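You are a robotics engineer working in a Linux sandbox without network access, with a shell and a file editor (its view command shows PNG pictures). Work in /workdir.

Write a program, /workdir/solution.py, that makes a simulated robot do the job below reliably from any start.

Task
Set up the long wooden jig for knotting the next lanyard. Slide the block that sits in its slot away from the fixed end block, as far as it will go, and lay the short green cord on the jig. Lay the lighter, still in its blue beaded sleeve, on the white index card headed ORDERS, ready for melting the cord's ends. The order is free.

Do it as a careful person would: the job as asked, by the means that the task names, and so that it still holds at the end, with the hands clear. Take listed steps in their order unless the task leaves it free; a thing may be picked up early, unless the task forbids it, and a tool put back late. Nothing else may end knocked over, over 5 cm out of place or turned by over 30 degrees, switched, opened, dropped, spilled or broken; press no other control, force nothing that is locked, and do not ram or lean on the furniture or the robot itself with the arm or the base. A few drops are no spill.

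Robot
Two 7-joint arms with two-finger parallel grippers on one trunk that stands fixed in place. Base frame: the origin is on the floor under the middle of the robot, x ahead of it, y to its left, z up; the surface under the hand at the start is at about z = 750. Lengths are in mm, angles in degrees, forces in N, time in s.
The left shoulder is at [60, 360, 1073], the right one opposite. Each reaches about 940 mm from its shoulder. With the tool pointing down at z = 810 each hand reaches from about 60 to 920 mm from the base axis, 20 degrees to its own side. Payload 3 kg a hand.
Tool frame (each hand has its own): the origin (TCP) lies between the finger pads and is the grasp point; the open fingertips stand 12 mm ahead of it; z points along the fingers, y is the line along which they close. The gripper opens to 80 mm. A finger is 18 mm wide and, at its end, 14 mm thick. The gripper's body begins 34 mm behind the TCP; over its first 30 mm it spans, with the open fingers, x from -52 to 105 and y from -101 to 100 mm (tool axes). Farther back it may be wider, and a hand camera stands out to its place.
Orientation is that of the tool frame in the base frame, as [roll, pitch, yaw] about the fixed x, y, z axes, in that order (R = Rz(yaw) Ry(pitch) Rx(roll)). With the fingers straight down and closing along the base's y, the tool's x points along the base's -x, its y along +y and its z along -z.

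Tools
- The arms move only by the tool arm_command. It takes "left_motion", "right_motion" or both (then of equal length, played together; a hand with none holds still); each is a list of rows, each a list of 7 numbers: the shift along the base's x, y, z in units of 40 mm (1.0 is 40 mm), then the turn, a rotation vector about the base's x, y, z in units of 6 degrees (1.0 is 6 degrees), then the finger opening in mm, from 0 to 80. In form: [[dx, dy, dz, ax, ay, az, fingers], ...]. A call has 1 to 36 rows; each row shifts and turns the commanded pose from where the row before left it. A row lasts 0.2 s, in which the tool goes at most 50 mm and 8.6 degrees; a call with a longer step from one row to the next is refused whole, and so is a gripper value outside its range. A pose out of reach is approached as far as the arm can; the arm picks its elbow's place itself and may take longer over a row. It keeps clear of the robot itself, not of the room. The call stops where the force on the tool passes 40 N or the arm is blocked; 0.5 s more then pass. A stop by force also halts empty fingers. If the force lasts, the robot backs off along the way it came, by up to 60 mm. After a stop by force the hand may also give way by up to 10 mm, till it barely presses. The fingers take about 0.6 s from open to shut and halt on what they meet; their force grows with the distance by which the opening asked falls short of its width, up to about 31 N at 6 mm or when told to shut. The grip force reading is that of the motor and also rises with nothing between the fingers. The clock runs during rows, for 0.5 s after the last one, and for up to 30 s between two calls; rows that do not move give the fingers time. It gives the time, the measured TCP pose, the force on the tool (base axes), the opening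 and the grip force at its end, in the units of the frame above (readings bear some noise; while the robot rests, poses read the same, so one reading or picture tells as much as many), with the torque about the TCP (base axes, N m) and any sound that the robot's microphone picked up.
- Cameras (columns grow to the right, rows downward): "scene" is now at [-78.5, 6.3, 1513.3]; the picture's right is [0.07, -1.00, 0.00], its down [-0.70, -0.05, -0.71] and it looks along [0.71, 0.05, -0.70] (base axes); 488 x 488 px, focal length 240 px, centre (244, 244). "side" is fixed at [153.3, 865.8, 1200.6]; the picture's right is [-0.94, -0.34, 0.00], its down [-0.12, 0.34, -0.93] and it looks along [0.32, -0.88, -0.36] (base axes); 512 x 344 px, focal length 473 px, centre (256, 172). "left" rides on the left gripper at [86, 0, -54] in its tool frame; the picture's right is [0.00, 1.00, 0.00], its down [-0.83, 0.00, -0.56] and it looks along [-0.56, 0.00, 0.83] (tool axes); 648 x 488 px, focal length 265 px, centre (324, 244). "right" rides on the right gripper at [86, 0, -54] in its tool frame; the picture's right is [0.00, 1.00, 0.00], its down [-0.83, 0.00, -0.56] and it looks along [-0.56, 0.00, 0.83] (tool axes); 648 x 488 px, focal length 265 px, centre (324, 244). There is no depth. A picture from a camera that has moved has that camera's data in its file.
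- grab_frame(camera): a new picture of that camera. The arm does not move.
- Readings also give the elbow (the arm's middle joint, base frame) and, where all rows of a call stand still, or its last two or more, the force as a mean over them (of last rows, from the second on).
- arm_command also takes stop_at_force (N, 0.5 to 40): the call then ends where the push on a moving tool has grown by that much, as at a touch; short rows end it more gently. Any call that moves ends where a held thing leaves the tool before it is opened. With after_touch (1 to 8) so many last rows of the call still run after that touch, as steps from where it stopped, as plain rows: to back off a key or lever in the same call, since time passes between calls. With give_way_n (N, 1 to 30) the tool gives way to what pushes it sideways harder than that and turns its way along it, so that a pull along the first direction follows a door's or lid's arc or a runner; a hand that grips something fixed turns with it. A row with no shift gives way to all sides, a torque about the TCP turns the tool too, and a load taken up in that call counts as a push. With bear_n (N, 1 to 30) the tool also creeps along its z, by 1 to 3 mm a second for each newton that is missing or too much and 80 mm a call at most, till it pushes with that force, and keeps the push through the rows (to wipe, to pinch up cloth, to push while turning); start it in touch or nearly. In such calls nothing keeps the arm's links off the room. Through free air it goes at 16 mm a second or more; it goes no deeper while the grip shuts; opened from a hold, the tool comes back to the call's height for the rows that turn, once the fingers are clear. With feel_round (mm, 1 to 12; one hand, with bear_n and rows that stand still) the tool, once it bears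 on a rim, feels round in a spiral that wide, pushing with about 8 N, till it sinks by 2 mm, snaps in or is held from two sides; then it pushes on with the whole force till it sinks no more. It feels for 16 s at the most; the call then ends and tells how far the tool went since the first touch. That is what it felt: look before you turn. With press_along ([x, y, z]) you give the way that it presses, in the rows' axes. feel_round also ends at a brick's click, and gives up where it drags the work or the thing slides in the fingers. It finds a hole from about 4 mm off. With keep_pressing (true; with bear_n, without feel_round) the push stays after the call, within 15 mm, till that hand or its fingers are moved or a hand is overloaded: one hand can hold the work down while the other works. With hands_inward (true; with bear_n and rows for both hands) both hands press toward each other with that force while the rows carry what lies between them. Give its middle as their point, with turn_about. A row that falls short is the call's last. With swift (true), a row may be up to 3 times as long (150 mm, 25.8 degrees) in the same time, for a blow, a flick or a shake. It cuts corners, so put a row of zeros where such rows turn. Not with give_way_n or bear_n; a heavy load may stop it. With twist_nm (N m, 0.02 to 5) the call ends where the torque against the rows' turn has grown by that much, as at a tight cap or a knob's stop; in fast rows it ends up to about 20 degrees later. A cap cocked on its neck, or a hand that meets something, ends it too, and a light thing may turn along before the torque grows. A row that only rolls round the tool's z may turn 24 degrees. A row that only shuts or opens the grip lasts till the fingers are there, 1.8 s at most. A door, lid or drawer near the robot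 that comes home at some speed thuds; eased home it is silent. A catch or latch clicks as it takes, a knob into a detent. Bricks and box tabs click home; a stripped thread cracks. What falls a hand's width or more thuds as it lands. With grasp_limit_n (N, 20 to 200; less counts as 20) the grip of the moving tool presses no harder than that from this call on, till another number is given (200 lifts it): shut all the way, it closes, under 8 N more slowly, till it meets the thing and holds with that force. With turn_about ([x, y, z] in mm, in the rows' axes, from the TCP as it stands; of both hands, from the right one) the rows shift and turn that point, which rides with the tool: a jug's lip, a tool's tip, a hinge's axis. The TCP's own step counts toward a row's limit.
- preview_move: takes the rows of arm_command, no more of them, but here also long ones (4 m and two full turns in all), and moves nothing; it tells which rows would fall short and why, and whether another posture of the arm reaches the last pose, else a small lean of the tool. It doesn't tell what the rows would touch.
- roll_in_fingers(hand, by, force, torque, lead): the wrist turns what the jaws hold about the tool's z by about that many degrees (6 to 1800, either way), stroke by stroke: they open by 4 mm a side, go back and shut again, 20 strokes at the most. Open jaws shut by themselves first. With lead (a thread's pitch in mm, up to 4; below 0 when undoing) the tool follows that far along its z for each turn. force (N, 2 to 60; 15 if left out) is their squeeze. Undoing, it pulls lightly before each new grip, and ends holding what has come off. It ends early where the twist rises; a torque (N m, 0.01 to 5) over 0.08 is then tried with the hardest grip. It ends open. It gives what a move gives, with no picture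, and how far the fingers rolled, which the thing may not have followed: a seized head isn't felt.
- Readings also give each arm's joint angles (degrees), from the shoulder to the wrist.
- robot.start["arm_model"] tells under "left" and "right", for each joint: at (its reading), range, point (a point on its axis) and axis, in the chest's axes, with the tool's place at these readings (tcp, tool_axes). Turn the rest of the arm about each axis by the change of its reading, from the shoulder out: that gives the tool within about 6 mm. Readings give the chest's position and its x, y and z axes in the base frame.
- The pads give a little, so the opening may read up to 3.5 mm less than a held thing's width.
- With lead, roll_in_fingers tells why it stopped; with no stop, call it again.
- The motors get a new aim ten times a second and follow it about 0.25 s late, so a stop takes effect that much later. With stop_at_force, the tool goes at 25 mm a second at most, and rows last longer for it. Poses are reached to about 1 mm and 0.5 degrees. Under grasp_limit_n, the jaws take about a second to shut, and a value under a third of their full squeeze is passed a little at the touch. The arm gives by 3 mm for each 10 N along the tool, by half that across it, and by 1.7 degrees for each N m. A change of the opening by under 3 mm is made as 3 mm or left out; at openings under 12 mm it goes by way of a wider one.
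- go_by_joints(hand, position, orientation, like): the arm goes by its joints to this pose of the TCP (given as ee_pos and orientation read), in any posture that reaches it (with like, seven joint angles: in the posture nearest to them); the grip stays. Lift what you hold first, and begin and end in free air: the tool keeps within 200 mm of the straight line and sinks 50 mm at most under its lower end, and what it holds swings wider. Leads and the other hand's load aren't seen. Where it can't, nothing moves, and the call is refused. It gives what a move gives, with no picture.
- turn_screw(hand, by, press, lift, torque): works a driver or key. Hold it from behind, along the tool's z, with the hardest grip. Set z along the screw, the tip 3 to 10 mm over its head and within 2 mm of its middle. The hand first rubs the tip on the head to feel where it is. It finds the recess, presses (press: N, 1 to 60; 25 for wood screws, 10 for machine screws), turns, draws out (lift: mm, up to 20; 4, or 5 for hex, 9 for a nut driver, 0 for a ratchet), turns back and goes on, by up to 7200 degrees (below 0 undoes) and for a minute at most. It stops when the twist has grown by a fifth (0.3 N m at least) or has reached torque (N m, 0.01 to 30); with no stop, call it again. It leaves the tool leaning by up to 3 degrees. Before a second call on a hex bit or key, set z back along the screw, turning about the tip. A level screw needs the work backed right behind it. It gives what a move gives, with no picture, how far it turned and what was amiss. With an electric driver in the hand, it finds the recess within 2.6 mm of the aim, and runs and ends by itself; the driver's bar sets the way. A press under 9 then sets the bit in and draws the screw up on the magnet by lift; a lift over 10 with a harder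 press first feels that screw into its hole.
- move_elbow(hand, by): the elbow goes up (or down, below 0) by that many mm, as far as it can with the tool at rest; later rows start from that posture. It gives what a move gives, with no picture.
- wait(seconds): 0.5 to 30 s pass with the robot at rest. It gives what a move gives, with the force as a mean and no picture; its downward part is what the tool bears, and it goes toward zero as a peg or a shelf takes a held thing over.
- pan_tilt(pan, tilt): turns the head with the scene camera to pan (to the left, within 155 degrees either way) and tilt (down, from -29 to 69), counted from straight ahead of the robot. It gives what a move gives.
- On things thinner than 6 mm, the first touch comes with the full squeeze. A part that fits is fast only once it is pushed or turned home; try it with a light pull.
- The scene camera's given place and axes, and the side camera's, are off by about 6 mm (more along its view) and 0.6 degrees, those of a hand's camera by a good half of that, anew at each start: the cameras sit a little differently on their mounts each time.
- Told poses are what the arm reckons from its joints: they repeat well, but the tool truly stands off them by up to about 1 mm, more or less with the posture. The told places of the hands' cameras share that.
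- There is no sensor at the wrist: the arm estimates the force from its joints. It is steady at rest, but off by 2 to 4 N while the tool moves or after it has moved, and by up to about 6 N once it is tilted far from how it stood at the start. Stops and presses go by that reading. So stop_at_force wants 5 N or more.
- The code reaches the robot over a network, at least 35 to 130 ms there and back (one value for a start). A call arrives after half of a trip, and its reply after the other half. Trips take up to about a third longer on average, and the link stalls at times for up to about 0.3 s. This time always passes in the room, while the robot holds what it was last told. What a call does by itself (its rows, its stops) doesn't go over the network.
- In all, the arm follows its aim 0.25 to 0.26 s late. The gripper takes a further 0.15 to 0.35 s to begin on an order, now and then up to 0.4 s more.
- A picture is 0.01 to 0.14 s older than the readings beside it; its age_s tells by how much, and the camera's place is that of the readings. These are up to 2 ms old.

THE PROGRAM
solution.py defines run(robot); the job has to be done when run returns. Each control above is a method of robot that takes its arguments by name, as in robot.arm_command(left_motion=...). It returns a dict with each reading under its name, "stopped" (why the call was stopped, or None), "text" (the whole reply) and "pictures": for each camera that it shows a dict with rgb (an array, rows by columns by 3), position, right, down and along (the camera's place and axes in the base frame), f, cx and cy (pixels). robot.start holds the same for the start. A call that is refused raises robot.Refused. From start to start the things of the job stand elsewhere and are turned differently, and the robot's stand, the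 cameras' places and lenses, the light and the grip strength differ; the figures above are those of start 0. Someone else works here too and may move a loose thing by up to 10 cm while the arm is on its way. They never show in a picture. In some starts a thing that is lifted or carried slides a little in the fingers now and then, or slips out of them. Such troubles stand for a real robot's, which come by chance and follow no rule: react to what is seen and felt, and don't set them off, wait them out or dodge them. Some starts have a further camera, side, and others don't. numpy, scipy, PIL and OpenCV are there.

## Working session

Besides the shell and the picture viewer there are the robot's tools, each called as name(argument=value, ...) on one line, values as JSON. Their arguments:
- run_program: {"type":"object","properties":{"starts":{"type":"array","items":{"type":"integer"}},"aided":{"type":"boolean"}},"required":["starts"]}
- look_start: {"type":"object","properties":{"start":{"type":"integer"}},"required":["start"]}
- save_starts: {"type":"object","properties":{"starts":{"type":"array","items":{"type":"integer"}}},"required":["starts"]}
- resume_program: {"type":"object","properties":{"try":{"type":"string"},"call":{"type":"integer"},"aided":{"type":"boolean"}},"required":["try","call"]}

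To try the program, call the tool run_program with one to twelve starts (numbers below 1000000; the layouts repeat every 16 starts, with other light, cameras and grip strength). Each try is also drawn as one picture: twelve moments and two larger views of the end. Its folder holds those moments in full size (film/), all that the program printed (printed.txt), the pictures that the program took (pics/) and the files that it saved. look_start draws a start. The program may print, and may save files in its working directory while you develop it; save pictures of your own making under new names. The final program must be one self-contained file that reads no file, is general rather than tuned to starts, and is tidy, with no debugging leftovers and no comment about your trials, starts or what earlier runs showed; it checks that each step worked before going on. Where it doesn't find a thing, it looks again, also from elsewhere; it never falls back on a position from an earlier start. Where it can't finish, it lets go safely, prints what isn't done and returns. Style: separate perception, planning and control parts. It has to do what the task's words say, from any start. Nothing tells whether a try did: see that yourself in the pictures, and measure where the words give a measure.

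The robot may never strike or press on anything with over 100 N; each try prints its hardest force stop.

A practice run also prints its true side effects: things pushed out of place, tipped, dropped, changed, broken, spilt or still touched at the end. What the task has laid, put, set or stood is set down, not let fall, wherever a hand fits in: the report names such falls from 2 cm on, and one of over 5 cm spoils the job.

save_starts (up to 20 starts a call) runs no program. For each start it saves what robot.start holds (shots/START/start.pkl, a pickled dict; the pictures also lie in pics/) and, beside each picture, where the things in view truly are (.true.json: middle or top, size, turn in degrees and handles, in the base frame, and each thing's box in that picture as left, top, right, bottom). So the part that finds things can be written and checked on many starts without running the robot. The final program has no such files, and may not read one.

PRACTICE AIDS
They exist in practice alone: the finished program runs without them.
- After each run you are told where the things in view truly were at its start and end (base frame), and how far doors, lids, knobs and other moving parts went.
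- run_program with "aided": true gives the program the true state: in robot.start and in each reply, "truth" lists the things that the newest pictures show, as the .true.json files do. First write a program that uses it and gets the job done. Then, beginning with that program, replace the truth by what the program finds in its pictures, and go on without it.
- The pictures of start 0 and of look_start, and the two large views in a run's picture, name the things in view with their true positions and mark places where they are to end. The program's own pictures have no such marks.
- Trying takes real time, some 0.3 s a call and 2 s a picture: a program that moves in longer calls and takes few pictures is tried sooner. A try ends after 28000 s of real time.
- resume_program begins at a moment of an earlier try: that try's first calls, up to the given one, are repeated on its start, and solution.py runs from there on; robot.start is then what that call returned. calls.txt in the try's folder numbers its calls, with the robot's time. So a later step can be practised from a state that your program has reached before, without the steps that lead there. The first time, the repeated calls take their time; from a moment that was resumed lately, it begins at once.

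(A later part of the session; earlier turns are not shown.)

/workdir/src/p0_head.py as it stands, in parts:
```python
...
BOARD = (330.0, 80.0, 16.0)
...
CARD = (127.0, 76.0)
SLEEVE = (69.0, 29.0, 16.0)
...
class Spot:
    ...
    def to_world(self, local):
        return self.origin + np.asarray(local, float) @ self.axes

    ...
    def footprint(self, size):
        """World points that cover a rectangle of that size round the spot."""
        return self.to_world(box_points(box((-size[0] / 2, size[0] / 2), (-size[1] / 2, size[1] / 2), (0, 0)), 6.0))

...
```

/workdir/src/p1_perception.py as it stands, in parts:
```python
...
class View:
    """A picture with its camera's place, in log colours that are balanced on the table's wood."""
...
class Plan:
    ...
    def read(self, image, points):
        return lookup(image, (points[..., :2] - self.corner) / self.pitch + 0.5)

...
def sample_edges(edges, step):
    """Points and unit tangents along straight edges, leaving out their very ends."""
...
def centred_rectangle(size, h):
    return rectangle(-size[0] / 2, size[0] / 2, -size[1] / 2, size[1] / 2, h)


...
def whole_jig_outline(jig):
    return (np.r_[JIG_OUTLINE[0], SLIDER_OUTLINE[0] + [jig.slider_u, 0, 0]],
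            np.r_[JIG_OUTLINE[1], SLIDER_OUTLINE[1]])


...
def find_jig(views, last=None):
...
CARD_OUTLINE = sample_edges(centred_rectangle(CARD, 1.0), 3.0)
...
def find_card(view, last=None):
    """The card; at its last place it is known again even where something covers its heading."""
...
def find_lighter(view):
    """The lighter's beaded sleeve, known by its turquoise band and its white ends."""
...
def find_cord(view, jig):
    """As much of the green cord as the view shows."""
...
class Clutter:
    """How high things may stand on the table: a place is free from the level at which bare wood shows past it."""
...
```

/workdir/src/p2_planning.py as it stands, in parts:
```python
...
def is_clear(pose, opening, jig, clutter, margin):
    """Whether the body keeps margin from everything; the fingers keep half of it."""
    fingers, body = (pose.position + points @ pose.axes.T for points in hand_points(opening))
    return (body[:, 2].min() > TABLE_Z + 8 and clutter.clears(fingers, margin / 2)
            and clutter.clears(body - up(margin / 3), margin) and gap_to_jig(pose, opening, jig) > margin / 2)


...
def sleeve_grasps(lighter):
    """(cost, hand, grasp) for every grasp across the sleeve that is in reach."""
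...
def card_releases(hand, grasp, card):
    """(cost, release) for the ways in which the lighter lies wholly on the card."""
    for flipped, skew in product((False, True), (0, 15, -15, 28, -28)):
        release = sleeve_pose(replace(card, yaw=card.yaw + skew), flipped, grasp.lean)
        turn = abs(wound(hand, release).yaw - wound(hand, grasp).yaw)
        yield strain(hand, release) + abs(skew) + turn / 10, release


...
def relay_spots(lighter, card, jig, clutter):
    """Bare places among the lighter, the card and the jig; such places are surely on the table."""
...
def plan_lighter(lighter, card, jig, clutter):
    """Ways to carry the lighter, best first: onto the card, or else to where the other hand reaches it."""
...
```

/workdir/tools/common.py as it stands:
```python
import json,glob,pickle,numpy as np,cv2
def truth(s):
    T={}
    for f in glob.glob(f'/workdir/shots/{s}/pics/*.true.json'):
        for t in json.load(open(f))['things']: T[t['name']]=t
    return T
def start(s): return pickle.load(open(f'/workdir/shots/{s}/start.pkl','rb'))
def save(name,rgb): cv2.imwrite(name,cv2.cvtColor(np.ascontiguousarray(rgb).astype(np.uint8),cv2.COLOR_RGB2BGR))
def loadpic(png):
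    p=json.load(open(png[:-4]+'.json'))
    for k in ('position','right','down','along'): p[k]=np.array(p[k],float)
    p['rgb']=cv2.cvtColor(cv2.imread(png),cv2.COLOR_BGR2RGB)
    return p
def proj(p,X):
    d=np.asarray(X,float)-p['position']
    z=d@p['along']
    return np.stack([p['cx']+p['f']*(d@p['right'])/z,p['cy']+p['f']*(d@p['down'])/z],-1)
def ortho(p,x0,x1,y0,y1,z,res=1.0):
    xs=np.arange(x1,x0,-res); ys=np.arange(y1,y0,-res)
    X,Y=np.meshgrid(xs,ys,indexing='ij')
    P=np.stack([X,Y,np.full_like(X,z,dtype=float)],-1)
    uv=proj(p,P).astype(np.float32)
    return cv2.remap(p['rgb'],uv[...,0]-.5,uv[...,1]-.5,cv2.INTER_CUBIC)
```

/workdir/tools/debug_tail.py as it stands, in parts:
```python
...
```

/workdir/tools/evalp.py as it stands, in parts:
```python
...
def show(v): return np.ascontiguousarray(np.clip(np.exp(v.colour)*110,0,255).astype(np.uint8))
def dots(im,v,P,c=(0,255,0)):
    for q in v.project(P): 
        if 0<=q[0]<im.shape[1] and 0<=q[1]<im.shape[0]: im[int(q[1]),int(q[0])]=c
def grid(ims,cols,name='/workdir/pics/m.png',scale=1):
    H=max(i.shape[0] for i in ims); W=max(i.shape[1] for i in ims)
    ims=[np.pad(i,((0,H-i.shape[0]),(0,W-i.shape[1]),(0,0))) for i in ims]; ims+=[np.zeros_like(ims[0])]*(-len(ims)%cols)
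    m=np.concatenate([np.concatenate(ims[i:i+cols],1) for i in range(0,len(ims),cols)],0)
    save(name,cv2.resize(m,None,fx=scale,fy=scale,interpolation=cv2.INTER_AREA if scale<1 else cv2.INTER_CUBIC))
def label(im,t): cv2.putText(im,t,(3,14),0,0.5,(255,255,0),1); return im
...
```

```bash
            self.put_down(hand, carry.grasp, opening)

    # ---- The cord

    def lay_cord(self):
        arms, widths = self.arms, (1.0, 9.0)
        carry = self.first_in_reach(plan_cord(self.cord, self.jig, self.clutter((self.cord.points, 16))), "cord")
        if DEBUG_LOG is not None: print("CORD PLAN", carry.hand, carry.grasp, carry.offset, carry.final, carry.release)
        hand = carry.hand
        arms.travel(hand, carry.grasp.at_height(CORD_CARRY_H))
        seen = find_cord(arms.look(hand), self.jig)
        if seen is None or np.median(seen.gaps_to(self.cord)) > 6:
            self.cord = seen or self.cord
            raise Setback("the cord has been moved")
        across = heading(carry.grasp.yaw + 90)
        nearest = seen.nearest(carry.grasp.position)
        grasp = carry.grasp.shifted(np.clip((nearest - carry.grasp.position) @ across, -6, 6) * across)
        self.pick(hand, grasp, CORD_OPENING, 0.8, widths)
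        try:
            arms.move({hand: carry.route[:2]}, pace=10, settle=4)
            self.check_hold(hand, widths)
            if carry.final:
                carry = self.aim_at_jig(carry)
                arms.move({hand: [*carry.route[1:], carry.release]}, pace=5)
                arms.grip(20.0, hand)
                self.cord = Cord(self.jig.to_world([[-CORD_LENGTH / 2, 0, 0], [CORD_LENGTH / 2, 0, 0]]))
            else:
                self.put_down(hand, carry.release, CORD_OPENING)
                self.cord = Cord(self.cord.points + carry.release.position - carry.grasp.position)
        except Setback:
            self.carry_back(carry, widths, CORD_OPENING)
            raise

    def aim_at_jig(self, carry):
        """With the cord hanging over the jig, look again and follow the jig if it lies elsewhere now."""
        arms, hand = self.arms, carry.hand
        for _ in range(5):
            jig = find_jig([arms.look(hand)], self.jig)
            if jig is None:
                arms.move({hand: [arms.pose(hand).at_height(CRUISE_H).shifted(-40 * heading(arms.pose(hand).yaw))]}, pace=12)
                continue
            moved = self.jig.shift_to(jig, BOARD[0] / 2) > 10 or arms.pose(hand).h > CORD_CARRY_H + 10
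            self.jig = replace(jig, slider_u=self.jig.slider_u)
            here = replace(carry.grasp, yaw=arms.pose(hand).yaw)
            ways = by_cost(plan_lay(hand, here, carry.offset, self.jig))
            if not ways:
                break
            carry = replace(ways[0], grasp=carry.grasp)
            if not moved:
                return carry
            arms.move({hand: carry.route[1:2]}, pace=10, settle=4)
        raise Setback("the jig is no longer where the cord can be laid on it")

    # ---- The lighter

    def lay_lighter(self):
        if not self.move_lighter():
            self.arms.withdraw()
            self.locate_card()
            self.locate_lighter()
            self.move_lighter()

    def move_lighter(self):
        """Carry the lighter one stage; tells whether that ended on the card."""
        arms, widths, lighter = self.arms, (SLEEVE[2] - 4, SLEEVE[1] + 4), self.lighter
        clutter = self.clutter((lighter.footprint((90, SLEEVE[1])), 12), (self.card.footprint(CARD), 10))
        carry = self.first_in_reach(plan_lighter(lighter, self.card, self.jig, clutter), "lighter")
        if DEBUG_LOG is not None: print("LIGHTER PLAN", carry)
        hand = carry.hand
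        arms.travel(hand, carry.grasp.at_height(HOVER_H + 15))
        seen = find_lighter(arms.look(hand))
        self.lighter = seen or lighter
        if seen is None or lighter.shift_to(seen, SLEEVE[0] / 2) > 16:
            raise Setback("the lighter has been moved")
        turned = replace(carry.grasp, yaw=carry.grasp.yaw + wrap(seen.yaw - lighter.yaw, 180))
        self.pick(hand, turned.shifted(seen.origin - lighter.origin), SLEEVE_OPENING, 2.0, widths)
        try:
            arms.move({hand: carry.route}, pace=14)
            self.check_hold(hand, widths)
            release = self.aim_at_card(carry) if carry.final else carry.release
            self.put_down(hand, release, SLEEVE_OPENING)
        except Setback:
            self.carry_back(carry, widths, SLEEVE_OPENING)
            raise
        self.lighter = Spot(*release.position[:2], release.yaw)
        return carry.final

    def aim_at_card(self, carry):
        """With the lighter held over the card, follow the card if it is seen to lie a little off."""
        arms, hand = self.arms, carry.hand
        here = arms.pose(hand)
        load = Spot(*here.position[:2], here.yaw).footprint((96, 34)) + up(here.h - carry.release.h)
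        card = find_card(arms.look(hand, np.r_[load, load + up(SLEEVE[2])]), self.card)
        if card is None:
            return carry.release
        release = replace(carry.release, yaw=carry.release.yaw + wrap(card.yaw - self.card.yaw, 180))
        release = release.shifted(card.origin - self.card.origin)
        self.card = card
        if np.linalg.norm(release.position - carry.release.position) < 25:
            arms.move({hand: [release.at_height(here.h)]}, pace=14)
            return release
        return carry.release

    # ---- The whole job

    def work(self):
        """Check the steps in turn and do the first that is not done, till all are. Gives what is left undone."""
        steps = {"the block is not slid to the end of its slot": (self.slider_done, self.slide),
                 "the green cord is not laid on the jig": (self.cord_done, self.lay_cord),
                 "the lighter is not laid on the card": (self.lighter_done, self.lay_lighter)}
        tries = dict.fromkeys(steps, 0)
        with suppress(Setback):
            self.survey()
        while True:
            for lack, (is_done, act) in steps.items():
                if tries[lack] > ATTEMPTS:
                    continue
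                try:
                    if is_done():
                        continue
                    if tries[lack] < ATTEMPTS:
                        act()
                except (Setback, self.arms.robot.Refused) as setback:
                    print(f"Setback: {setback}")
                tries[lack] += 1
                self.arms.withdraw()
                break
            else:
                return [lack for lack in steps if tries[lack] > ATTEMPTS]


def run(robot):
    job = Job(robot)
    undone = job.work()
    with suppress(Setback):
        job.arms.park(*HANDS)
    print("Not done: " + "; ".join(undone) if undone else "Done.")
E
python3 - <<'E'
p='/workdir/src/p0_head.py'; s=open(p).read()
s=s.replace("from dataclasses","from contextlib import suppress\nfrom dataclasses")
s=s.replace('''    def yaw_at(self, offset):
        return bearing(self.at(offset + 15) - self.at(offset - 15))
''','''    def yaw_at(self, offset):
        return bearing(self.at(offset + 15) - self.at(offset - 15))

    def nearest(self, point):
        return self.points[np.linalg.norm((self.points - point)[:, :2], axis=1).argmin()]

    def gaps_to(self, other):
        return [np.linalg.norm((other.nearest(point) - point)[:2]) for point in self.points]
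''')
open(p,'w').write(s)
p='/workdir/src/p1_perception.py'; s=open(p).read()
s=s.replace('''def sample_edges(''','''def shows_well(view, points):
    """Whether the view has the points in it, unhidden and from steeply above."""
    rays = points.mean(0) - view.origin
    return bool(view.sees(points).mean() > 0.97 and np.hypot(*rays[:2]) < -0.8 * rays[2])


def sample_edges(''',1)
open(p,'w').write(s)
E
cat > tools/build.py <<'E'
import sys,re
parts=[open(f'/workdir/src/{n}.py').read().strip('\n') for n in ('p0_head','p1_perception','p2_planning','p3_control')]
s='\n\n\n'.join(parts)+'\n'
if sys.argv[1:]==['final']:
    s='\n'.join(l for l in s.split('\n') if 'DEBUG' not in l)
else:
    s=s.replace('def run(robot):','def run_job(robot):')+open('/workdir/tools/debug_tail.py').read()
open('/workdir/solution.py','w').write(s)
E
cat > tools/debug_tail.py <<'E'


DEBUG_LOG = []
TRACE = []
_print = print
def print(*a):
    TRACE.append(' '.join(str(x) for x in a))
    if str(a[0]).startswith(('Setback', 'Done', 'Not done')): _print(*[str(x)[:150] for x in a])
def trace(st, rows, options):
    TRACE.append(f"{st['time_s']:.1f} " + ' '.join(f"{h}[{len(r)}] {st[h+'_ee_pos']} {st[h+'_orientation']} F{st[h+'_wrist_force']} w{st[h+'_grip_width']}" for h, r in rows.items()) + f" {options or ''} {st['stopped'] or ''}")
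def run(robot):
    import pickle, traceback
    np.set_printoptions(precision=1, suppress=True, legacy='1.25')
    try:
        run_job(robot)
    except Exception:
        _print(traceback.format_exc()[-900:])
    open('trace.txt', 'w').write('\n'.join(TRACE))
    pickle.dump(DEBUG_LOG, open('log.pkl', 'wb'))
E
python3 tools/build.py; python3 -c "import solution"; cd tools; python3 evalp.py '.' jc d > /tmp/e.txt; python3 bad.py | grep -v '^   ' | cut -c1-110
```

```text
s40l | jig vis 0.63 [-0.9  2.5] 0.4 s14.0 | card 1.00 - 0.6s
s45r | jig vis 0.63 [-7.2  2.4] -0.0 s22.5 | card 0.09 - 0.6s
r16.4 | jig vis 1.00 [ 0.6 -1. ] 0.5 s9.5 | card 1.00 - 0.5s
r18.4 | jig vis 1.00 [2.9 0.8] 0.2 s8.5 | card 1.00 - 0.5s
r18.5 | jig vis 0.70 [1.8 0. ] 0.3 s12.5 | card 1.00 - 0.5s
r18.7 | jig vis 0.00 - | card 1.00 - 0.5s
r19.7 | jig vis 0.07 - | card 1.00 - 0.5s
r23.7 | jig vis 0.01 - | card 1.00 - 0.5s
r25.4 | jig vis 1.00 [-0.1 -1. ] 0.2 s9.5 | card 1.00 - 0.5s
r25.5 | jig vis 0.84 [ 0.  -0.5] 0.1 s11.5 | card 1.00 - 0.5s
r25.7 | jig vis 0.00 - | card 1.00 - 0.5s
r30.4 | jig vis 1.00 [0.7 1.3] 0.0 s9.5 | card 1.00 - 0.5s
r31.7 | jig vis 0.00 - | card 1.00 - 0.5s
```

run_program(starts=[19,16])

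```text
start 19: the program ran to its end; ended at 185 s after 155 calls; force stops 0; side effects: none; picture: runs/008_start19/film.png
truly, at the start (base frame, mm): index card middle [621.0, 354.0, 751.0], turned -40.0 degrees; sliding block middle [392.0, 140.0, 780.0], slid to 0.0 (shut 0.0, open 102.0); paracord offcut middle [632.0, 99.0, 752.0]; bracelet jig middle [399.0, 127.0, 780.0], turned 86.0 degrees; paracord middle [753.0, -65.0, 753.0]; beaded sleeve middle [825.0, -1.0, 758.0], turned 130.0 degrees; candle lid middle [900.0, -150.0, 791.0], turned -90.0 degrees; shaker lid middle [776.0, 486.0, 831.0], turned -52.0 degrees; candle tin middle [900.0, -150.0, 771.0], turned -90.0 degrees; pepper dial middle [776.0, 486.0, 830.0], turned to 90.0 degrees (shut 0.0, open 90.0); paracord middle [730.0, 403.0, 753.0]; shaker lid middle [806.0, 448.0, 831.0], turned -70.0 degrees; salt dial middle [807.0, 448.0, 830.0], turned to 0.0 degrees (shut 0.0, open 90.0); pepper shaker middle [776.0, 486.0, 791.0], turned -52.0 degrees; bead middle [900.0, -255.0, 755.0], turned -90.0 degrees; black plunger middle [724.0, -421.0, 756.0], slid to -0.0 (shut 0.0, open 4.0)
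truly, at the end (base frame, mm): index card middle [621.0, 354.0, 751.0], turned -40.0 degrees; sliding block middle [398.0, 246.0, 780.0], slid to 101.4 (shut 0.0, open 102.0); paracord offcut middle [411.0, 137.0, 768.0]; bracelet jig middle [399.0, 132.0, 780.0], turned 86.0 degrees; black plunger middle [724.0, -421.0, 756.0], slid to -0.0 (shut 0.0, open 4.0); paracord middle [730.0, 403.0, 753.0]; cord lock middle [735.0, -419.0, 756.0], turned -75.0 degrees; shaker lid middle [776.0, 486.0, 831.0], turned -52.0 degrees; pepper shaker middle [776.0, 486.0, 791.0], turned -52.0 degrees; shaker lid middle [806.0, 448.0, 831.0], turned -70.0 degrees; salt shaker middle [806.0, 448.0, 791.0], turned -70.0 degrees
truly, parts that move: sliding block slides from 0 (shut) to 102 (open) mm: 0 at the start, 0 to 101.4 on the way, 101.4 at the end; pepper dial turns from 0 (shut) to 90 (open) degrees: 90 at the start, 90 to 90 on the way, 90 at the end; salt dial turns from 0 (shut) to 90 (open) degrees: 0 at the start, 0 to 0 on the way, 0 at the end; black plunger slides from 0 (shut) to 4 (open) mm: -0 at the start, -0 to -0 on the way, -0 at the end; left sunglasses arm turns from 0 (shut) to 82 (open) degrees: -0 at the start, -0 to -0 on the way, -0 at the end; right sunglasses arm turns from 0 (shut) to 90 (open) degrees: 0 at the start, 0 to 0 on the way, 0 at the end; spark wheel turns from 0 (shut) to 360 (open) degrees: 0 at the start, 0 to 0 on the way, 0 at the end; gas lever slides from 0 (shut) to 3 (open) mm: -0 at the start, -0 to -0 on the way, -0 at the end
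Setback: no way was found to carry the lighter
Setback: no way was found to carry the lighter
Setback: no way was found to carry the lighter
Setback: no way was found to carry the lighter
Setback: no way was found to carry the lighter
Setback: no way was found to carry the lighter
Not done: the lighter is not laid on the card

start 16: the program ran to its end; ended at 573 s after 253 calls; force stops 0; side effects: none; picture: runs/008_start16/film.png
truly, at the start (base frame, mm): index card middle [641.0, 308.0, 751.0], turned 121.0 degrees; sliding block middle [463.0, -86.0, 780.0], slid to 0.0 (shut 0.0, open 102.0); paracord offcut middle [632.0, 49.0, 752.0]; bracelet jig middle [466.0, -72.0, 780.0], turned -136.0 degrees; paracord middle [730.0, 353.0, 753.0]; shaker lid middle [777.0, 435.0, 831.0], turned -52.0 degrees; shaker lid middle [806.0, 398.0, 831.0], turned -70.0 degrees; salt dial middle [807.0, 398.0, 830.0], turned to 0.0 degrees (shut 0.0, open 90.0); pepper shaker middle [777.0, 435.0, 791.0], turned -52.0 degrees; salt shaker middle [806.0, 398.0, 791.0], turned -70.0 degrees; paracord middle [753.0, -115.0, 753.0]; left sunglasses arm middle [846.0, 226.0, 773.0], turned to -0.0 degrees (shut 0.0, open 82.0)
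truly, at the end (base frame, mm): lighter middle [638.0, 313.0, 761.0], turned -163.0 degrees; index card middle [641.0, 308.0, 751.0], turned 121.0 degrees; sliding block middle [385.0, -162.0, 780.0], slid to 101.6 (shut 0.0, open 102.0); paracord offcut middle [449.0, -72.0, 768.0]; bracelet jig middle [461.0, -77.0, 780.0], turned -136.0 degrees; spark wheel middle [625.0, 347.0, 761.0], turned to -0.0 degrees (shut 0.0, open 360.0); beaded sleeve middle [640.0, 308.0, 761.0], turned -163.0 degrees; black plunger middle [724.0, -472.0, 756.0], slid to -0.0 (shut 0.0, open 4.0); shaker lid middle [777.0, 435.0, 831.0], turned -52.0 degrees; paracord middle [730.0, 353.0, 753.0]; cord lock middle [735.0, -469.0, 756.0], turned -75.0 degrees; pepper shaker middle [777.0, 435.0, 791.0], turned -52.0 degrees; shaker lid middle [806.0, 398.0, 831.0], turned -70.0 degrees; salt dial middle [807.0, 398.0, 830.0], turned to 0.0 degrees (shut 0.0, open 90.0); salt shaker middle [806.0, 398.0, 791.0], turned -70.0 degrees
truly, parts that move: sliding block slides from 0 (shut) to 102 (open) mm: 0 at the start, 0 to 101.6 on the way, 101.6 at the end; salt dial turns from 0 (shut) to 90 (open) degrees: 0 at the start, 0 to 0 on the way, 0 at the end; left sunglasses arm turns from 0 (shut) to 82 (open) degrees: -0 at the start, -0 to -0 on the way, -0 at the end; right sunglasses arm turns from 0 (shut) to 90 (open) degrees: 0 at the start, 0 to 0 on the way, 0 at the end; pepper dial turns from 0 (shut) to 90 (open) degrees: 90 at the start, 90 to 90 on the way, 90 at the end; spark wheel turns from 0 (shut) to 360 (open) degrees: 0 at the start, 0 to 0 on the way, -0 at the end; gas lever slides from 0 (shut) to 3 (open) mm: -0 at the start, -0 to -0 on the way, -0 at the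 end; black plunger slides from 0 (shut) to 4 (open) mm: -0 at the start, -0 to -0 on the way, -0 at the end
Setback: the left hand fell short of its aim
Setback: the jig is no longer where the cord can be laid on it
Setback: the jig is no longer where the cord can be laid on it
Setback: the jig is no longer where the cord can be laid on it
Setback: the jig is no longer where the cord can be laid on it
Setback: the right hand fell short of its aim
Setback: no way was found to carry the lighter
Done.
```

```bash
cd /workdir; cut -c1-230 runs/008_start16/trace.txt | sed 's/\[-\?0.0, -\?0.0, -\?0.0\]//' | head -60
```

```text
2.1 left[6] [518.2, 260.9, 984.4] [180.0, -12.0, -180.0] F[1.8, -1.9, 0.4] w79.9 right[6] [518.1, -129.9, 984.5] [-179.9, -11.9, 180.0] F[-0.4, 0.1, -0.3] w79.9  
7.5 left[9] [419.2, 419.5, 985.6] [-179.8, -0.1, 179.9] F[0.2, -1.5, -0.5] w79.9  
10.5 right[12] [492.0, -100.5, 985.8] [-180.0, -22.0, 134.3] F[0.6, -0.8, 0.5] w79.9  
18.9 left[34] [573.3, 21.8, 845.7] [179.9, 12.2, 44.5] F[0.4, 1.2, -0.1] w79.9 right[34] [462.4, -86.6, 845.0] [-180.0, 11.7, -135.6] F[0.8, -0.7, 0.0] w79.9  
20.7 left[2] [573.4, 20.3, 830.3] [179.9, 12.2, 44.0] F[4.0, -1.7, 0.2] w79.9 right[2] [462.2, -87.8, 830.0] [-180.0, 12.1, -135.9] F[0.3, -0.4, -0.4] w79.9  
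23.1 left[9] [573.5, 20.3, 785.3] [179.9, 12.2, 44.0] F[2.0, -1.5, -0.2] w79.9 right[9] [461.9, -88.0, 786.3] [-180.0, 12.1, -135.9] F[1.0, -0.8, -0.3] w79.9 {'stop_at_force': 6.0} 
24.7 left[3] [573.4, 20.1, 785.1] [179.9, 12.2, 44.0] F[2.1, -1.4, -0.7] w50.2 right[3] [461.9, -87.6, 786.0] [-180.0, 12.1, -135.9] F[0.2, 0.3, 0.3] w49.8  
31.1 right[29] [383.9, -162.8, 787.1] [-179.9, 12.3, -135.9] F[10.3, 10.0, -0.6] w49.8 {'stop_at_force': 15} 
33.6 left[3] [569.0, 15.4, 785.2] [179.9, 12.2, 44.1] F[2.1, 0.0, 0.7] w79.9 right[3] [383.8, -162.8, 786.9] [-179.9, 12.3, -135.9] F[0.3, 0.4, 0.3] w79.9  
37.0 left[8] [573.4, 20.1, 985.4] [179.9, 12.2, 44.1] F[2.4, -0.8, -0.4] w79.9 right[8] [380.5, -166.3, 984.4] [179.9, 12.2, -136.1] F[0.4, -0.2, -0.3] w79.9  
Setback: the left hand fell short of its aim
43.2 left[28] [419.9, 419.6, 985.6] [-179.8, -0.1, 179.7] F[1.5, -2.0, -0.5] w79.9  
48.0 right[21] [492.5, -100.1, 985.3] [-179.8, -21.9, 134.1] F[-0.6, 0.3, 0.8] w79.9  
52.0 right[13] [419.9, -420.4, 985.3] [179.6, -0.2, -179.9] F[1.0, -0.7, -1.2] w79.9  
56.2 left[18] [663.7, 53.2, 984.9] [180.0, -22.0, -174.4] F[2.0, 0.2, 0.4] w79.9  
CORD PLAN left Pose(position=array([623.1,  66.6, 763.9]), yaw=-87.36100031654934, lean=-8) -20 True Pose(position=array([465.5, -67.4, 781.9]), yaw=222.0589206635377, lean=-8)
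62.8 left[25] [622.9, 66.3, 879.9] [179.8, 7.8, 92.8] F[0.1, 0.4, -0.5] w79.9  
64.7 left[3] [624.7, 66.9, 829.9] [-179.9, 8.1, 92.5] F[1.7, 0.0, -0.6] w29.7  
67.7 left[12] [625.1, 66.8, 774.3] [-179.9, 8.1, 92.5] F[3.5, -1.7, -0.9] w29.7 {'stop_at_force': 6.0} 
69.9 left[10] [625.2, 67.2, 764.0] [-179.9, 8.1, 92.5] F[1.9, -0.9, 0.2] w29.7 {'stop_at_force': 6.0} stopped in row 8 (left hand): the force on the tool changed by as much as was asked; the commanded pose now lies on the row's li
70.7 left[1] [624.4, 67.0, 765.3] [-179.9, 8.1, 92.5] F[2.2, -0.8, 0.0] w29.7  
72.5 left[3] [624.4, 67.0, 765.4] [-179.9, 8.1, 92.5] F[2.3, -0.8, 0.4] w3.0  
80.4 left[45] [465.7, -44.3, 879.1] [-179.7, 8.0, 46.1] F[1.4, -2.1, 0.2] w3.0  
82.8 left[45] [452.8, -54.2, 879.0] [-179.8, 7.9, 42.1] F[2.9, 0.4, -2.4] w3.0  
86.2 left[11] [482.1, -27.0, 985.4] [179.8, 8.3, 42.1] F[1.3, -2.2, -0.1] w3.0  
88.5 left[5] [512.4, -0.1, 985.3] [-179.8, 7.9, 42.1] F[1.3, -0.9, 0.6] w3.0  
90.8 left[5] [541.8, 26.3, 984.2] [179.8, 8.2, 42.0] F[1.6, -2.5, 0.2] w3.0  
93.1 left[5] [571.0, 53.5, 985.7] [-179.8, 8.0, 42.0] F[-1.4, -1.4, 0.2] w3.0  
95.4 left[5] [600.7, 79.9, 985.2] [-179.9, 8.0, 42.0] F[1.0, -1.3, -1.3] w3.0  
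101.2 left[26] [623.0, 66.8, 985.2] [179.8, 8.1, 92.7] F[1.3, -2.6, -1.8] w3.0  
109.0 left[43] [623.3, 66.5, 808.6] [179.8, 8.1, 92.7] F[0.2, -2.9, -0.7] w3.0 {'stop_at_force': 6.0} 
111.0 left[43] [623.0, 66.6, 774.6] [179.8, 8.1, 92.7] F[1.8, -1.2, 0.1] w3.0 {'stop_at_force': 6.0} 
113.5 left[10] [623.9, 66.2, 764.9] [179.7, 8.1, 92.7] F[1.5, -0.8, 0.8] w3.0 {'stop_at_force': 6.0} stopped in row 9 (left hand): the force on the tool changed by as much as was asked; the commanded pose now lies on the row's lin
114.7 left[5] [623.6, 66.2, 764.9] [179.8, 8.1, 92.7] F[1.1, -0.7, 0.3] w3.0 {'stop_at_force': 6.0} stopped in row 3 (left hand): the force on the tool changed by as much as was asked; the commanded pose now lies on the row's line
115.9 left[5] [623.5, 66.2, 765.0] [179.8, 8.1, 92.7] F[0.9, -0.9, 2.1] w3.0 {'stop_at_force': 6.0} stopped in row 3 (left hand): the force on the tool changed by as much as was asked; the commanded pose now lies on the row's line
116.7 left[1] [623.5, 66.2, 765.0] [179.8, 8.1, 92.7] F[0.8, -0.9, 2.0] w3.0  
118.3 left[3] [623.5, 66.2, 765.0] [179.8, 8.1, 92.7] F[0.8, -1.1, 0.8] w30.0  
Setback: the jig is no longer where the cord can be laid on it
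120.7 left[9] [623.2, 66.8, 984.6] [179.8, 8.1, 92.7] F[1.4, -0.4, -0.9] w30.0  
122.7 left[3] [623.1, 66.5, 984.7] [179.8, 8.1, 92.7] F[1.1, -0.4, -0.7] w79.9  
125.9 left[13] [487.6, -107.5, 985.1] [179.9, -22.1, 134.2] F[0.4, -2.0, -0.2] w79.9  
129.8 left[13] [661.4, 50.0, 985.1] [179.9, -22.1, -175.7] F[0.8, -0.5, -1.7] w79.9  
CORD PLAN left Pose(position=array([621.8,  65.7, 763.9]), yaw=-87.09674802014604, lean=-8) -20 True Pose(position=array([465.7, -67.2, 781.9]), yaw=221.9400387036273, lean=-8)
136.2 left[24] [621.7, 65.2, 880.5] [-180.0, 7.8, 93.1] F[-0.2, -0.2, 1.5] w79.9  
138.1 left[3] [623.2, 65.9, 829.5] [-179.8, 8.1, 92.7] F[1.7, -2.0, 1.0] w30.0  
141.2 left[12] [623.5, 65.6, 773.2] [-179.8, 8.1, 92.7] F[2.1, -1.8, -0.1] w30.0 {'stop_at_force': 6.0} 
143.3 left[9] [623.6, 65.6, 764.2] [-179.8, 8.1, 92.7] F[0.5, -2.9, -1.5] w30.0 {'stop_at_force': 6.0} stopped in row 8 (left hand): the force on the tool changed by as much as was asked; the commanded pose now lies on the row's l
144.1 left[1] [623.6, 65.6, 764.2] [-179.8, 8.1, 92.7] F[0.7, -2.8, -1.6] w30.0  
145.8 left[3] [623.6, 65.7, 765.1] [-179.8, 8.1, 92.7] F[0.6, -2.6, -0.6] w3.0  
153.6 left[45] [465.6, -43.7, 879.5] [179.6, 8.2, 46.0] F[2.7, -0.8, 0.3] w3.0  
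156.0 left[45] [452.7, -53.2, 879.2] [179.6, 8.2, 42.0] F[1.1, -1.6, 0.8] w3.0  
159.4 left[11] [481.7, -26.3, 984.9] [-179.7, 8.2, 42.1] F[2.3, -0.3, 0.1] w3.0  
161.8 left[5] [511.0, 0.9, 985.3] [179.9, 7.9, 42.0] F[3.1, -1.7, -1.0] w3.0  
164.1 left[5] [540.4, 27.5, 985.1] [179.9, 7.9, 42.0] F[1.6, -1.2, -2.6] w3.0  
166.5 left[5] [570.3, 54.0, 985.3] [-179.7, 8.3, 42.1] F[2.6, -2.1, -0.7] w3.0  
168.9 left[5] [599.6, 81.0, 984.7] [179.8, 8.2, 41.9] F[3.5, -1.0, 2.1] w3.0  
174.8 left[26] [621.9, 65.3, 984.7] [-179.9, 8.1, 92.8] F[1.8, -0.9, -1.5] w3.0  
182.6 left[43] [622.2, 65.5, 808.5] [-179.9, 8.1, 92.8] F[2.4, -0.8, 0.1] w3.0 {'stop_at_force': 6.0} 
184.6 left[43] [622.1, 65.6, 774.2] [-179.9, 8.1, 92.8] F[2.3, 0.0, -0.2] w3.0 {'stop_at_force': 6.0} 
186.7 left[10] [622.6, 65.1, 764.9] [-179.9, 8.1, 92.8] F[2.0, 0.5, 1.7] w3.0 {'stop_at_force': 6.0} stopped in row 8 (left hand): the force on the tool changed by as much as was asked; the commanded pose now lies on the row's lin
```

```bash
cd /workdir; grep -m1 -o 'stopped in row 8.*' runs/008_start16/trace.txt; grep -n -A22 'LIGHTER PLAN' runs/008_start16/trace.txt | cut -c1-200 | sed 's/\[-\?0.0, -\?0.0, -\?0.0\]//' | grep -v '^--' | sed -n '1,14p'; grep -c PREVIEW runs/008_*/trace.txt; grep PREVIEW runs/008_start19/trace.txt | head -3; cd tools; cat > rl.py <<'E'
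import sys,pickle,glob,re
from evalp import *
exec(open('/workdir/src/p2_planning.py').read())
def runlog(name):
    L=pickle.load(open(glob.glob(f'/workdir/runs/{name}*/log.pkl')[0],'rb'))
    return L
def view(e): return View(e['pic'],e['mount'],e['hidden'])
if __name__=='__main__':
    L=runlog(sys.argv[1]); print([(i,e['hand'][0],e['t']) for i,e in enumerate(L)] if len(sys.argv)<3 else '')
    ims=[]
    for i in map(int,sys.argv[2:]):
        v=view(L[i]); im=show(v); im=(im*(0.5+0.5*v.open[...,None])).astype(np.uint8)
        j=find_jig([v]); c=find_card(v); o=find_cord(v,j); l=find_lighter(v)
        if j: dots(im,v,j.to_world(whole_jig_outline(j)[0]),(0,0,255))
        if c: dots(im,v,c.to_world(CARD_OUTLINE[0]),(255,0,255))
        if o: dots(im,v,o.points,(255,255,0))
        if l: dots(im,v,l.to_world(sample_edges(centred_rectangle(SLEEVE,8),2)[0]),(255,0,0))
        ims.append(label(im,f'{i} t{L[i]["t"]}'+(f' s{j.slider_u}' if j else '')+(f' L{o.length:.0f}' if o else '')))
    if ims: grid(ims,min(3,len(ims)),scale=.85)
E
python3 rl.py 008_start16
```

```text
stopped in row 8 (left hand): the force on the tool changed by as much as was asked; the commanded pose now lies on the row's line, as far along as the tool got
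140:LIGHTER PLAN Carry(hand='right', grasp=Pose(position=array([824.3, -49.9, 765.1]), yaw=222.0, lean=10), route=(Pose(position=array([824.3, -49.9, 835.1]), yaw=222.0, lean=10), Pose(position=array(
141-416.9 right[46] [822.5, -50.2, 985.5] [179.8, -9.5, 36.0] F[-0.3, 0.2, 0.5] w79.9  
142-419.5 right[46] [824.0, -50.0, 860.0] [-180.0, -9.8, 41.8] F[-0.3, -0.7, 0.7] w79.9  
143-421.2 right[3] [825.3, -49.6, 845.8] [180.0, -9.8, 42.6] F[0.0, -0.2, -0.1] w51.8  
144-Setback: the right hand fell short of its aim
145-423.0 right[6] [824.6, -49.1, 984.7] [180.0, -9.8, 42.6] F[0.7, -0.2, 0.5] w51.8  
146-424.8 right[3] [824.7, -49.6, 984.9] [180.0, -9.8, 42.6] F[1.1, -0.8, 0.7] w79.9  
147-429.4 right[20] [434.9, -52.2, 985.4] [180.0, -22.0, -45.8] F[-0.4, 0.1, -1.4] w79.9  
148-435.9 right[28] [421.0, -419.5, 984.7] [179.7, 0.1, 179.9] F[0.8, 0.4, -1.2] w79.9  
149-439.1 left[13] [679.1, 306.5, 984.9] [-179.9, -22.2, -180.0] F[1.8, -2.3, 0.8] w79.9  
150-442.5 left[12] [420.4, 419.4, 985.5] [-179.7, -0.1, 179.6] F[0.6, -2.1, -0.1] w79.9  
151-447.1 right[20] [774.0, -66.1, 985.3] [179.9, -0.2, -164.8] F[-0.1, -0.5, 0.2] w79.9  
152:LIGHTER PLAN Carry(hand='right', grasp=Pose(position=array([824.6, -50.1, 765.1]), yaw=222.0, lean=10), route=(Pose(position=array([824.6, -50.1, 810.1]), yaw=222.0, lean=10), Pose(position=array(
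153-456.1 right[46] [822.9, -50.5, 984.9] [-179.8, -9.7, 35.8] F[0.3, -0.3, -0.5] w79.9  
runs/008_start16/trace.txt:0
runs/008_start19/trace.txt:73
PREVIEW right 9 right hand would fall short: row 2, 3, 4, 5, 6, 7, 8, 9 (row 2: the arm would meet the other arm; short by 161.0 mm and 28.0 degrees; another posture of the arm reaches the last pose)
PREVIEW right 8 right hand would fall short: row 3, 4, 5, 6, 7, 8 (row 3: the arm would meet the other arm; short by 91.0 mm and 35.0 degrees; another posture of the arm reaches the last pose)
PREVIEW right 8 right hand would fall short: row 3, 4, 5, 6, 7, 8 (row 3: the arm would meet the other arm; short by 91.0 mm and 35.0 degrees; another posture of the arm reaches the last pose)
[(0, 'l', 2.1), (1, 'r', 2.1), (2, 'r', 10.5), (3, 'l', 18.9), (4, 'r', 18.9), (5, 'r', 48.0), (6, 'l', 56.2), (7, 'l', 62.8), (8, 'l', 82.8), (9, 'l', 86.2), (10, 'l', 88.5), (11, 'l', 90.8), (12, 'l', 93.1), (13, 'l', 125.9), (14, 'l', 129.8), (15, 'l', 136.2), (16, 'l', 156.0), (17, 'l', 159.4), (18, 'l', 161.8), (19, 'l', 164.1), (20, 'l', 166.5), (21, 'l', 199.6), (22, 'l', 203.2), (23, 'l', 209.6), (24, 'l', 229.1), (25, 'l', 232.6), (26, 'l', 234.9), (27, 'l', 237.2), (28, 'l', 239.5), (29, 'l', 269.5), (30, 'l', 272.9), (31, 'l', 280.3), (32, 'l', 298.7), (33, 'l', 302.1), (34, 'l', 304.4), (35, 'l', 306.7), (36, 'l', 309.1), (37, 'l', 340.1), (38, 'l', 347.6), (39, 'l', 354.0), (40, 'l', 372.5), (41, 'l', 389.4), (42, 'l', 400.1), (43, 'r', 408.2), (44, 'r', 419.5), (45, 'r', 429.4), (46, 'l', 439.1), (47, 'r', 447.1), (48, 'r', 458.8), (49, 'l', 500.1), (50, 'l', 502.4), (51, 'r', 510.0), (52, 'l', 516.8), (53, 'l', 519.3), (54, 'l', 527.3), (55, 'l', 542.6), (56, 'r', 563.1), (57, 'l', 569.8)]
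```

```bash
cd /workdir/tools; python3 rl.py 008_start16 8 9 40 41 54 57; sed -n '153,200p' ../runs/008_start16/trace.txt | cut -c1-170 | sed 's/stopped in row.*/STOP/; s/{.stop_at_force.: /sf/' | head -32
```

```text
456.1 right[46] [822.9, -50.5, 984.9] [-179.8, -9.7, 35.8] F[0.3, -0.3, -0.5] w79.9  
458.8 right[46] [824.4, -49.7, 860.0] [-179.8, -9.8, 41.9] F[-0.5, -0.3, -1.0] w79.9  
460.2 right[3] [824.3, -50.9, 830.3] [179.9, -10.0, 40.1] F[0.3, 0.1, -0.3] w51.8  
463.2 right[12] [824.5, -51.2, 772.4] [179.9, -10.1, 40.1] F[0.0, 0.3, 0.1] w51.8 sf6.0} 
465.4 right[9] [824.6, -50.7, 764.1] [179.9, -10.0, 40.1] F[1.4, -0.2, 0.2] w51.8 sf6.0} STOP
466.3 right[1] [824.5, -50.8, 766.4] [179.9, -10.1, 40.1] F[0.7, -0.4, 0.3] w51.8  
467.9 right[3] [824.5, -50.7, 766.4] [179.9, -10.0, 40.1] F[0.7, -0.4, 0.2] w27.4  
473.5 right[25] [640.3, 160.3, 809.0] [-179.9, -9.8, 41.8] F[0.4, -0.4, -1.0] w27.4  
475.5 right[7] [640.5, 160.5, 774.7] [-179.9, -9.8, 41.8] F[-0.1, -0.7, -0.4] w27.4 sf6.0} 
477.7 right[9] [641.1, 160.9, 766.1] [-179.9, -9.8, 41.8] F[1.9, -1.5, 0.6] w27.4 sf6.0} STOP
479.0 right[5] [640.6, 160.6, 766.1] [-179.9, -9.8, 41.8] F[2.1, -1.6, -0.6] w27.4 sf6.0} STOP
480.4 right[5] [641.0, 160.8, 766.1] [-179.9, -9.8, 41.8] F[2.2, -1.5, -0.7] w27.4 sf6.0} STOP
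481.2 right[1] [640.3, 160.2, 766.3] [-179.9, -9.8, 41.8] F[0.7, -0.6, -0.8] w27.4  
482.8 right[3] [640.5, 160.1, 766.3] [-179.9, -9.8, 41.8] F[0.6, -1.0, -1.1] w52.5  
485.2 right[9] [640.7, 160.0, 985.2] [-179.9, -9.9, 41.8] F[0.2, -0.1, -1.2] w52.5  
486.8 right[3] [640.8, 160.1, 985.2] [-179.9, -9.9, 41.8] F[0.1, -0.1, -0.9] w79.9  
494.6 right[44] [435.7, -376.6, 984.9] [180.0, -1.1, -163.7] F[-0.1, -0.3, -0.5] w79.9  
496.9 right[44] [419.7, -419.5, 985.2] [179.9, 0.0, -179.8] F[-0.1, -1.4, 0.9] w79.9  
500.1 left[13] [678.7, 305.7, 985.0] [179.9, -21.9, -179.9] F[1.4, -1.1, -0.2] w79.9  
502.4 left[8] [678.7, 160.6, 985.3] [179.9, -21.9, -179.9] F[0.5, -2.7, 1.1] w79.9  
Setback: no way was found to carry the lighter
506.6 left[15] [420.2, 419.8, 985.6] [-179.9, -0.3, 180.0] F[1.6, -2.9, -0.6] w79.9  
510.0 right[14] [487.1, -105.2, 985.3] [-179.8, -22.1, 134.2] F[-0.5, -0.9, -1.6] w79.9  
513.5 right[13] [420.3, -420.6, 985.4] [179.8, -0.2, 179.9] F[1.0, 0.4, 0.0] w79.9  
516.8 left[13] [678.7, 306.7, 984.8] [-179.9, -21.9, 179.8] F[2.1, -1.0, 0.9] w79.9  
519.3 left[8] [680.2, 158.8, 985.0] [-179.9, -21.9, 179.8] F[0.9, 0.0, -0.1] w79.9  
LIGHTER PLAN Carry(hand='left', grasp=Pose(position=array([640. , 158.7, 765.1]), yaw=222.0, lean=10), route=(Pose(position=array([640. , 158.7, 795.1]), yaw=-138.0, lean
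527.3 left[33] [640.3, 158.6, 859.7] [180.0, -10.3, 42.0] F[1.1, -0.4, -0.4] w79.9  
528.5 left[2] [641.7, 159.3, 830.5] [179.9, -9.8, 42.1] F[1.7, -1.3, -2.0] w52.1  
531.6 left[12] [641.1, 159.4, 772.9] [179.9, -9.8, 42.1] F[2.7, -1.0, -1.0] w52.1 sf6.0} 
533.5 left[9] [640.9, 158.6, 763.8] [179.9, -9.7, 42.1] F[1.0, -1.1, 0.5] w52.1 sf6.0} STOP
534.3 left[1] [642.1, 159.0, 766.1] [179.9, -9.8, 42.2] F[0.3, -0.3, 0.4] w52.1  
```

View /workdir/pics/m.png

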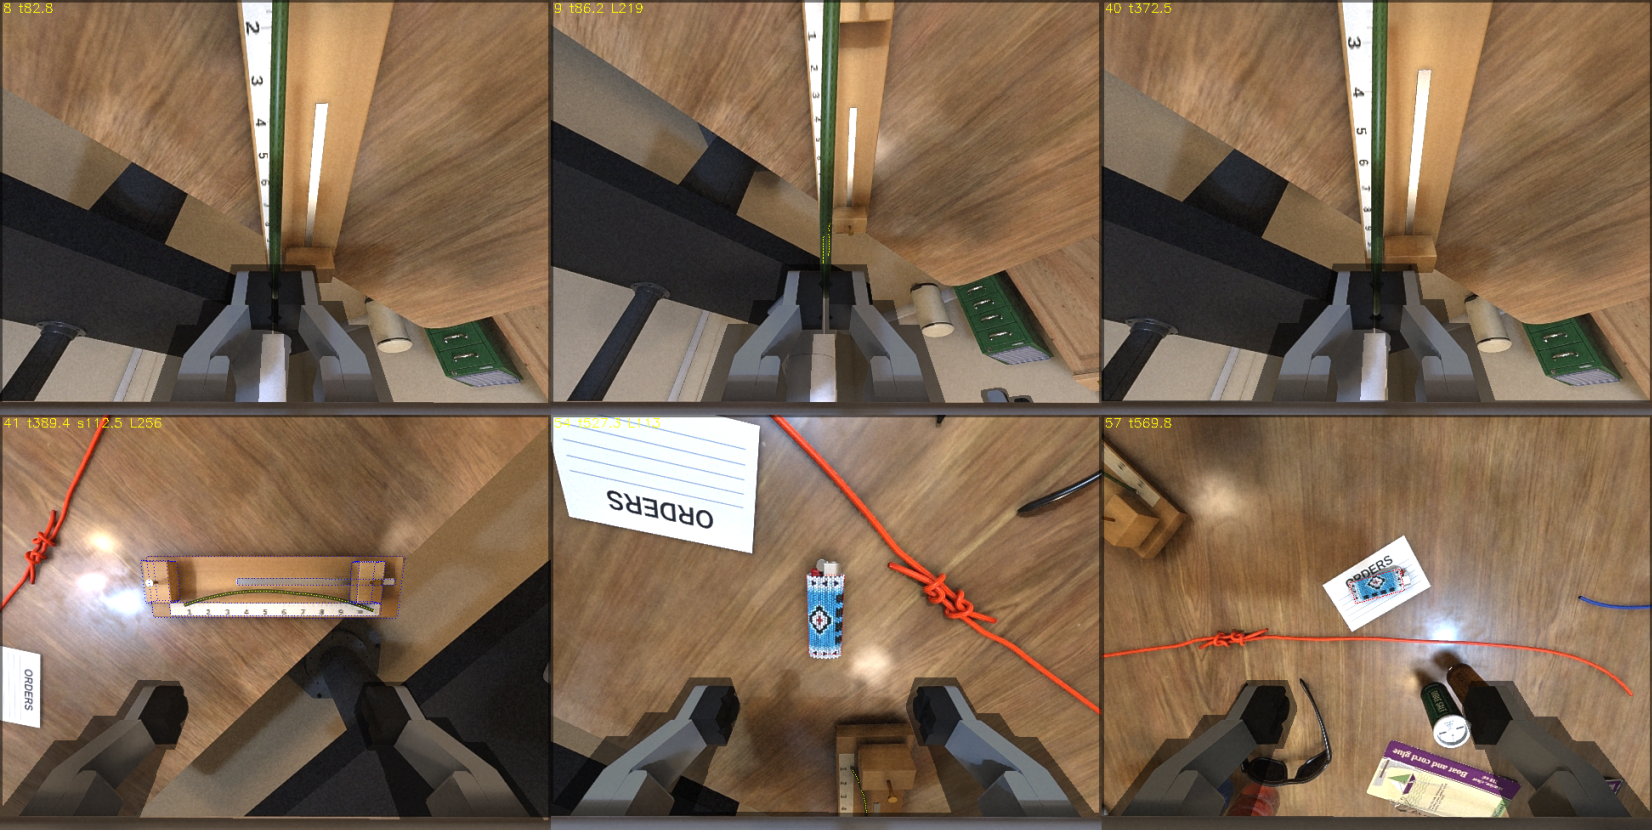

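```bash
cd /workdir/tools; cat > t2.py <<'E'
from rl import *
L=runlog(sys.argv[1]); ims=[]
for grp in sys.argv[2:]:
    V=[view(L[int(i)]) for i in grp.split(',')]; t=time.time(); c=Clutter(V,[]); print(time.time()-t)
    h=c.height[25:250,50:325][::-1,::-1]
    im=cv2.applyColorMap((np.sqrt(h/220)*255).astype(np.uint8),cv2.COLORMAP_TURBO)[...,::-1].copy(); im[h==0]=255
    im=cv2.resize(im,None,fx=2.2,fy=2.2,interpolation=cv2.INTER_NEAREST)
    for x in range(200,1101,100):
        for y in range(-500,601,100): cv2.circle(im,(int((600-y)/4*2.2),int((1100-x)/4*2.2)),1,(0,0,0),-1)
    cv2.putText(im,grp,(3,490),0,.6,(0,0,0),2); ims.append(im)
grid(ims,3)
E
python3 t2.py 008_start16 41,42,43 46,47,49,50 0,1,42,43,49,50,52
```

```text
0.2721085548400879
0.3197321891784668
0.4807920455932617
```

View /workdir/pics/m.png

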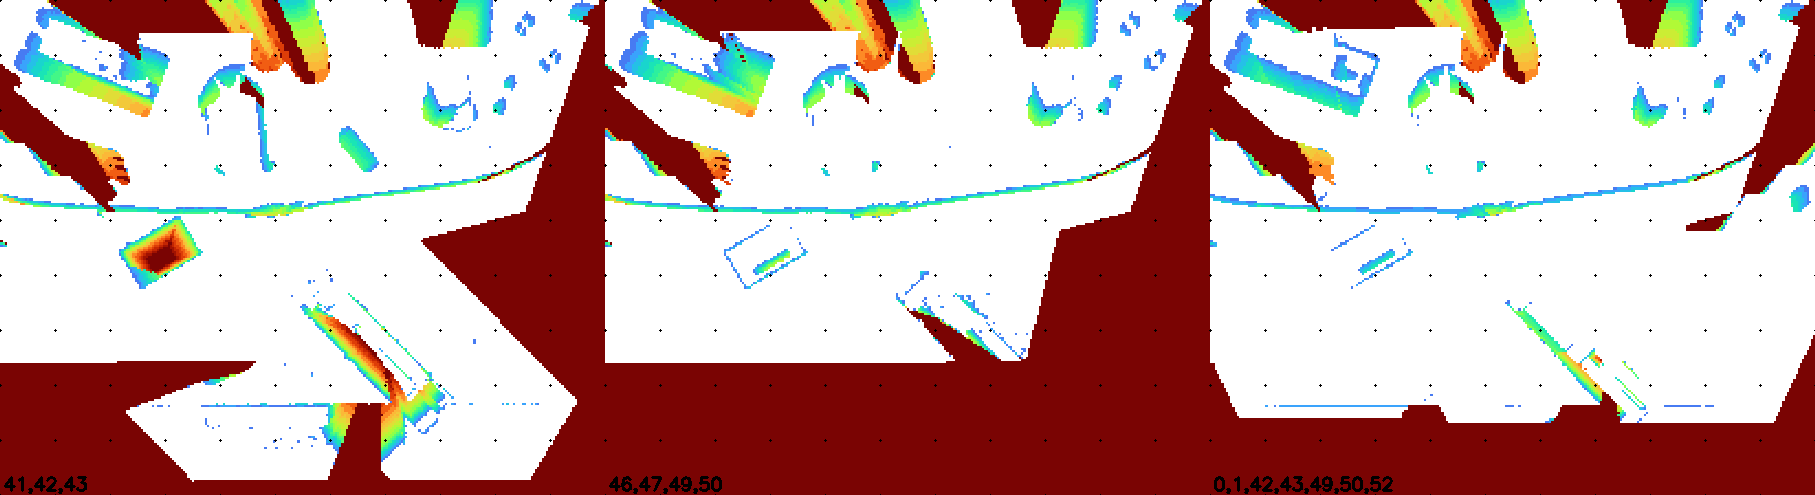

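```bash
cd /workdir/tools; cat > t3.py <<'E'
from rl import *
L=runlog('008_start16')
V=[view(L[i]) for i in (46,47,49,50)]
jig=find_jig([view(L[45])]); card=find_card(V[2]); lig=find_lighter(V[3]); print(jig,card,lig)
c=Clutter(V,[(jig.footprint(BOARD),28),(lig.footprint((90,29)),12),(card.footprint(CARD),10)])
for cost,hand,g in sorted(sleeve_grasps(lig),key=lambda o:o[0])[:6]:
    print(round(cost),hand,g.yaw,g.lean,[is_clear(g,52,jig,c,m) for m in (20,12,6)],[(round(k) if k<1e9 else 0,round(r.yaw),is_clear(r,52,jig,c,6)) for k,r in card_releases(hand,g,card)][:10:3])
t=time.time(); print(len(list(relay_spots(lig,card,jig,c))),time.time()-t)
print([ (p.hand,p.grasp.lean,p.route[0].h) for p in islice(plan_lighter(lig,card,jig,c),3)],time.time()-t)
E
python3 t3.py
```

```text
Jig(x=np.float64(460.50669670308895), y=np.float64(-77.89768480455848), yaw=np.float64(224.18125078063312), slider_u=112.0) Spot(x=np.float64(640.4385000377664), y=np.float64(306.3090018516844), yaw=np.float64(121.00050124646542)) Spot(x=np.float64(640.0074287150338), y=np.float64(158.92322141811798), yaw=np.float64(44.0))
0 left 44.0 0 [False, False, False] [(0, 121, np.True_), (0, 149, np.True_), (24, 316, np.True_), (41, 273, np.True_)]
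0 left 224.0 0 [False, False, False] [(0, 121, np.True_), (0, 149, np.True_), (24, 316, np.True_), (33, 273, np.True_)]
10 left 44.0 -10 [False, False, False] [(0, 121, False), (102, 149, np.True_), (24, 316, np.True_), (41, 273, np.True_)]
10 left 44.0 10 [False, False, False] [(0, 121, np.True_), (0, 149, np.True_), (24, 316, np.True_), (41, 273, np.True_)]
10 left 224.0 -10 [False, False, False] [(0, 121, False), (84, 149, np.True_), (24, 316, np.True_), (33, 273, np.True_)]
10 left 224.0 10 [False, False, False] [(0, 121, np.True_), (0, 149, np.True_), (24, 316, np.True_), (33, 273, np.True_)]
27 0.0718834400177002
[] 0.1564798355102539
```

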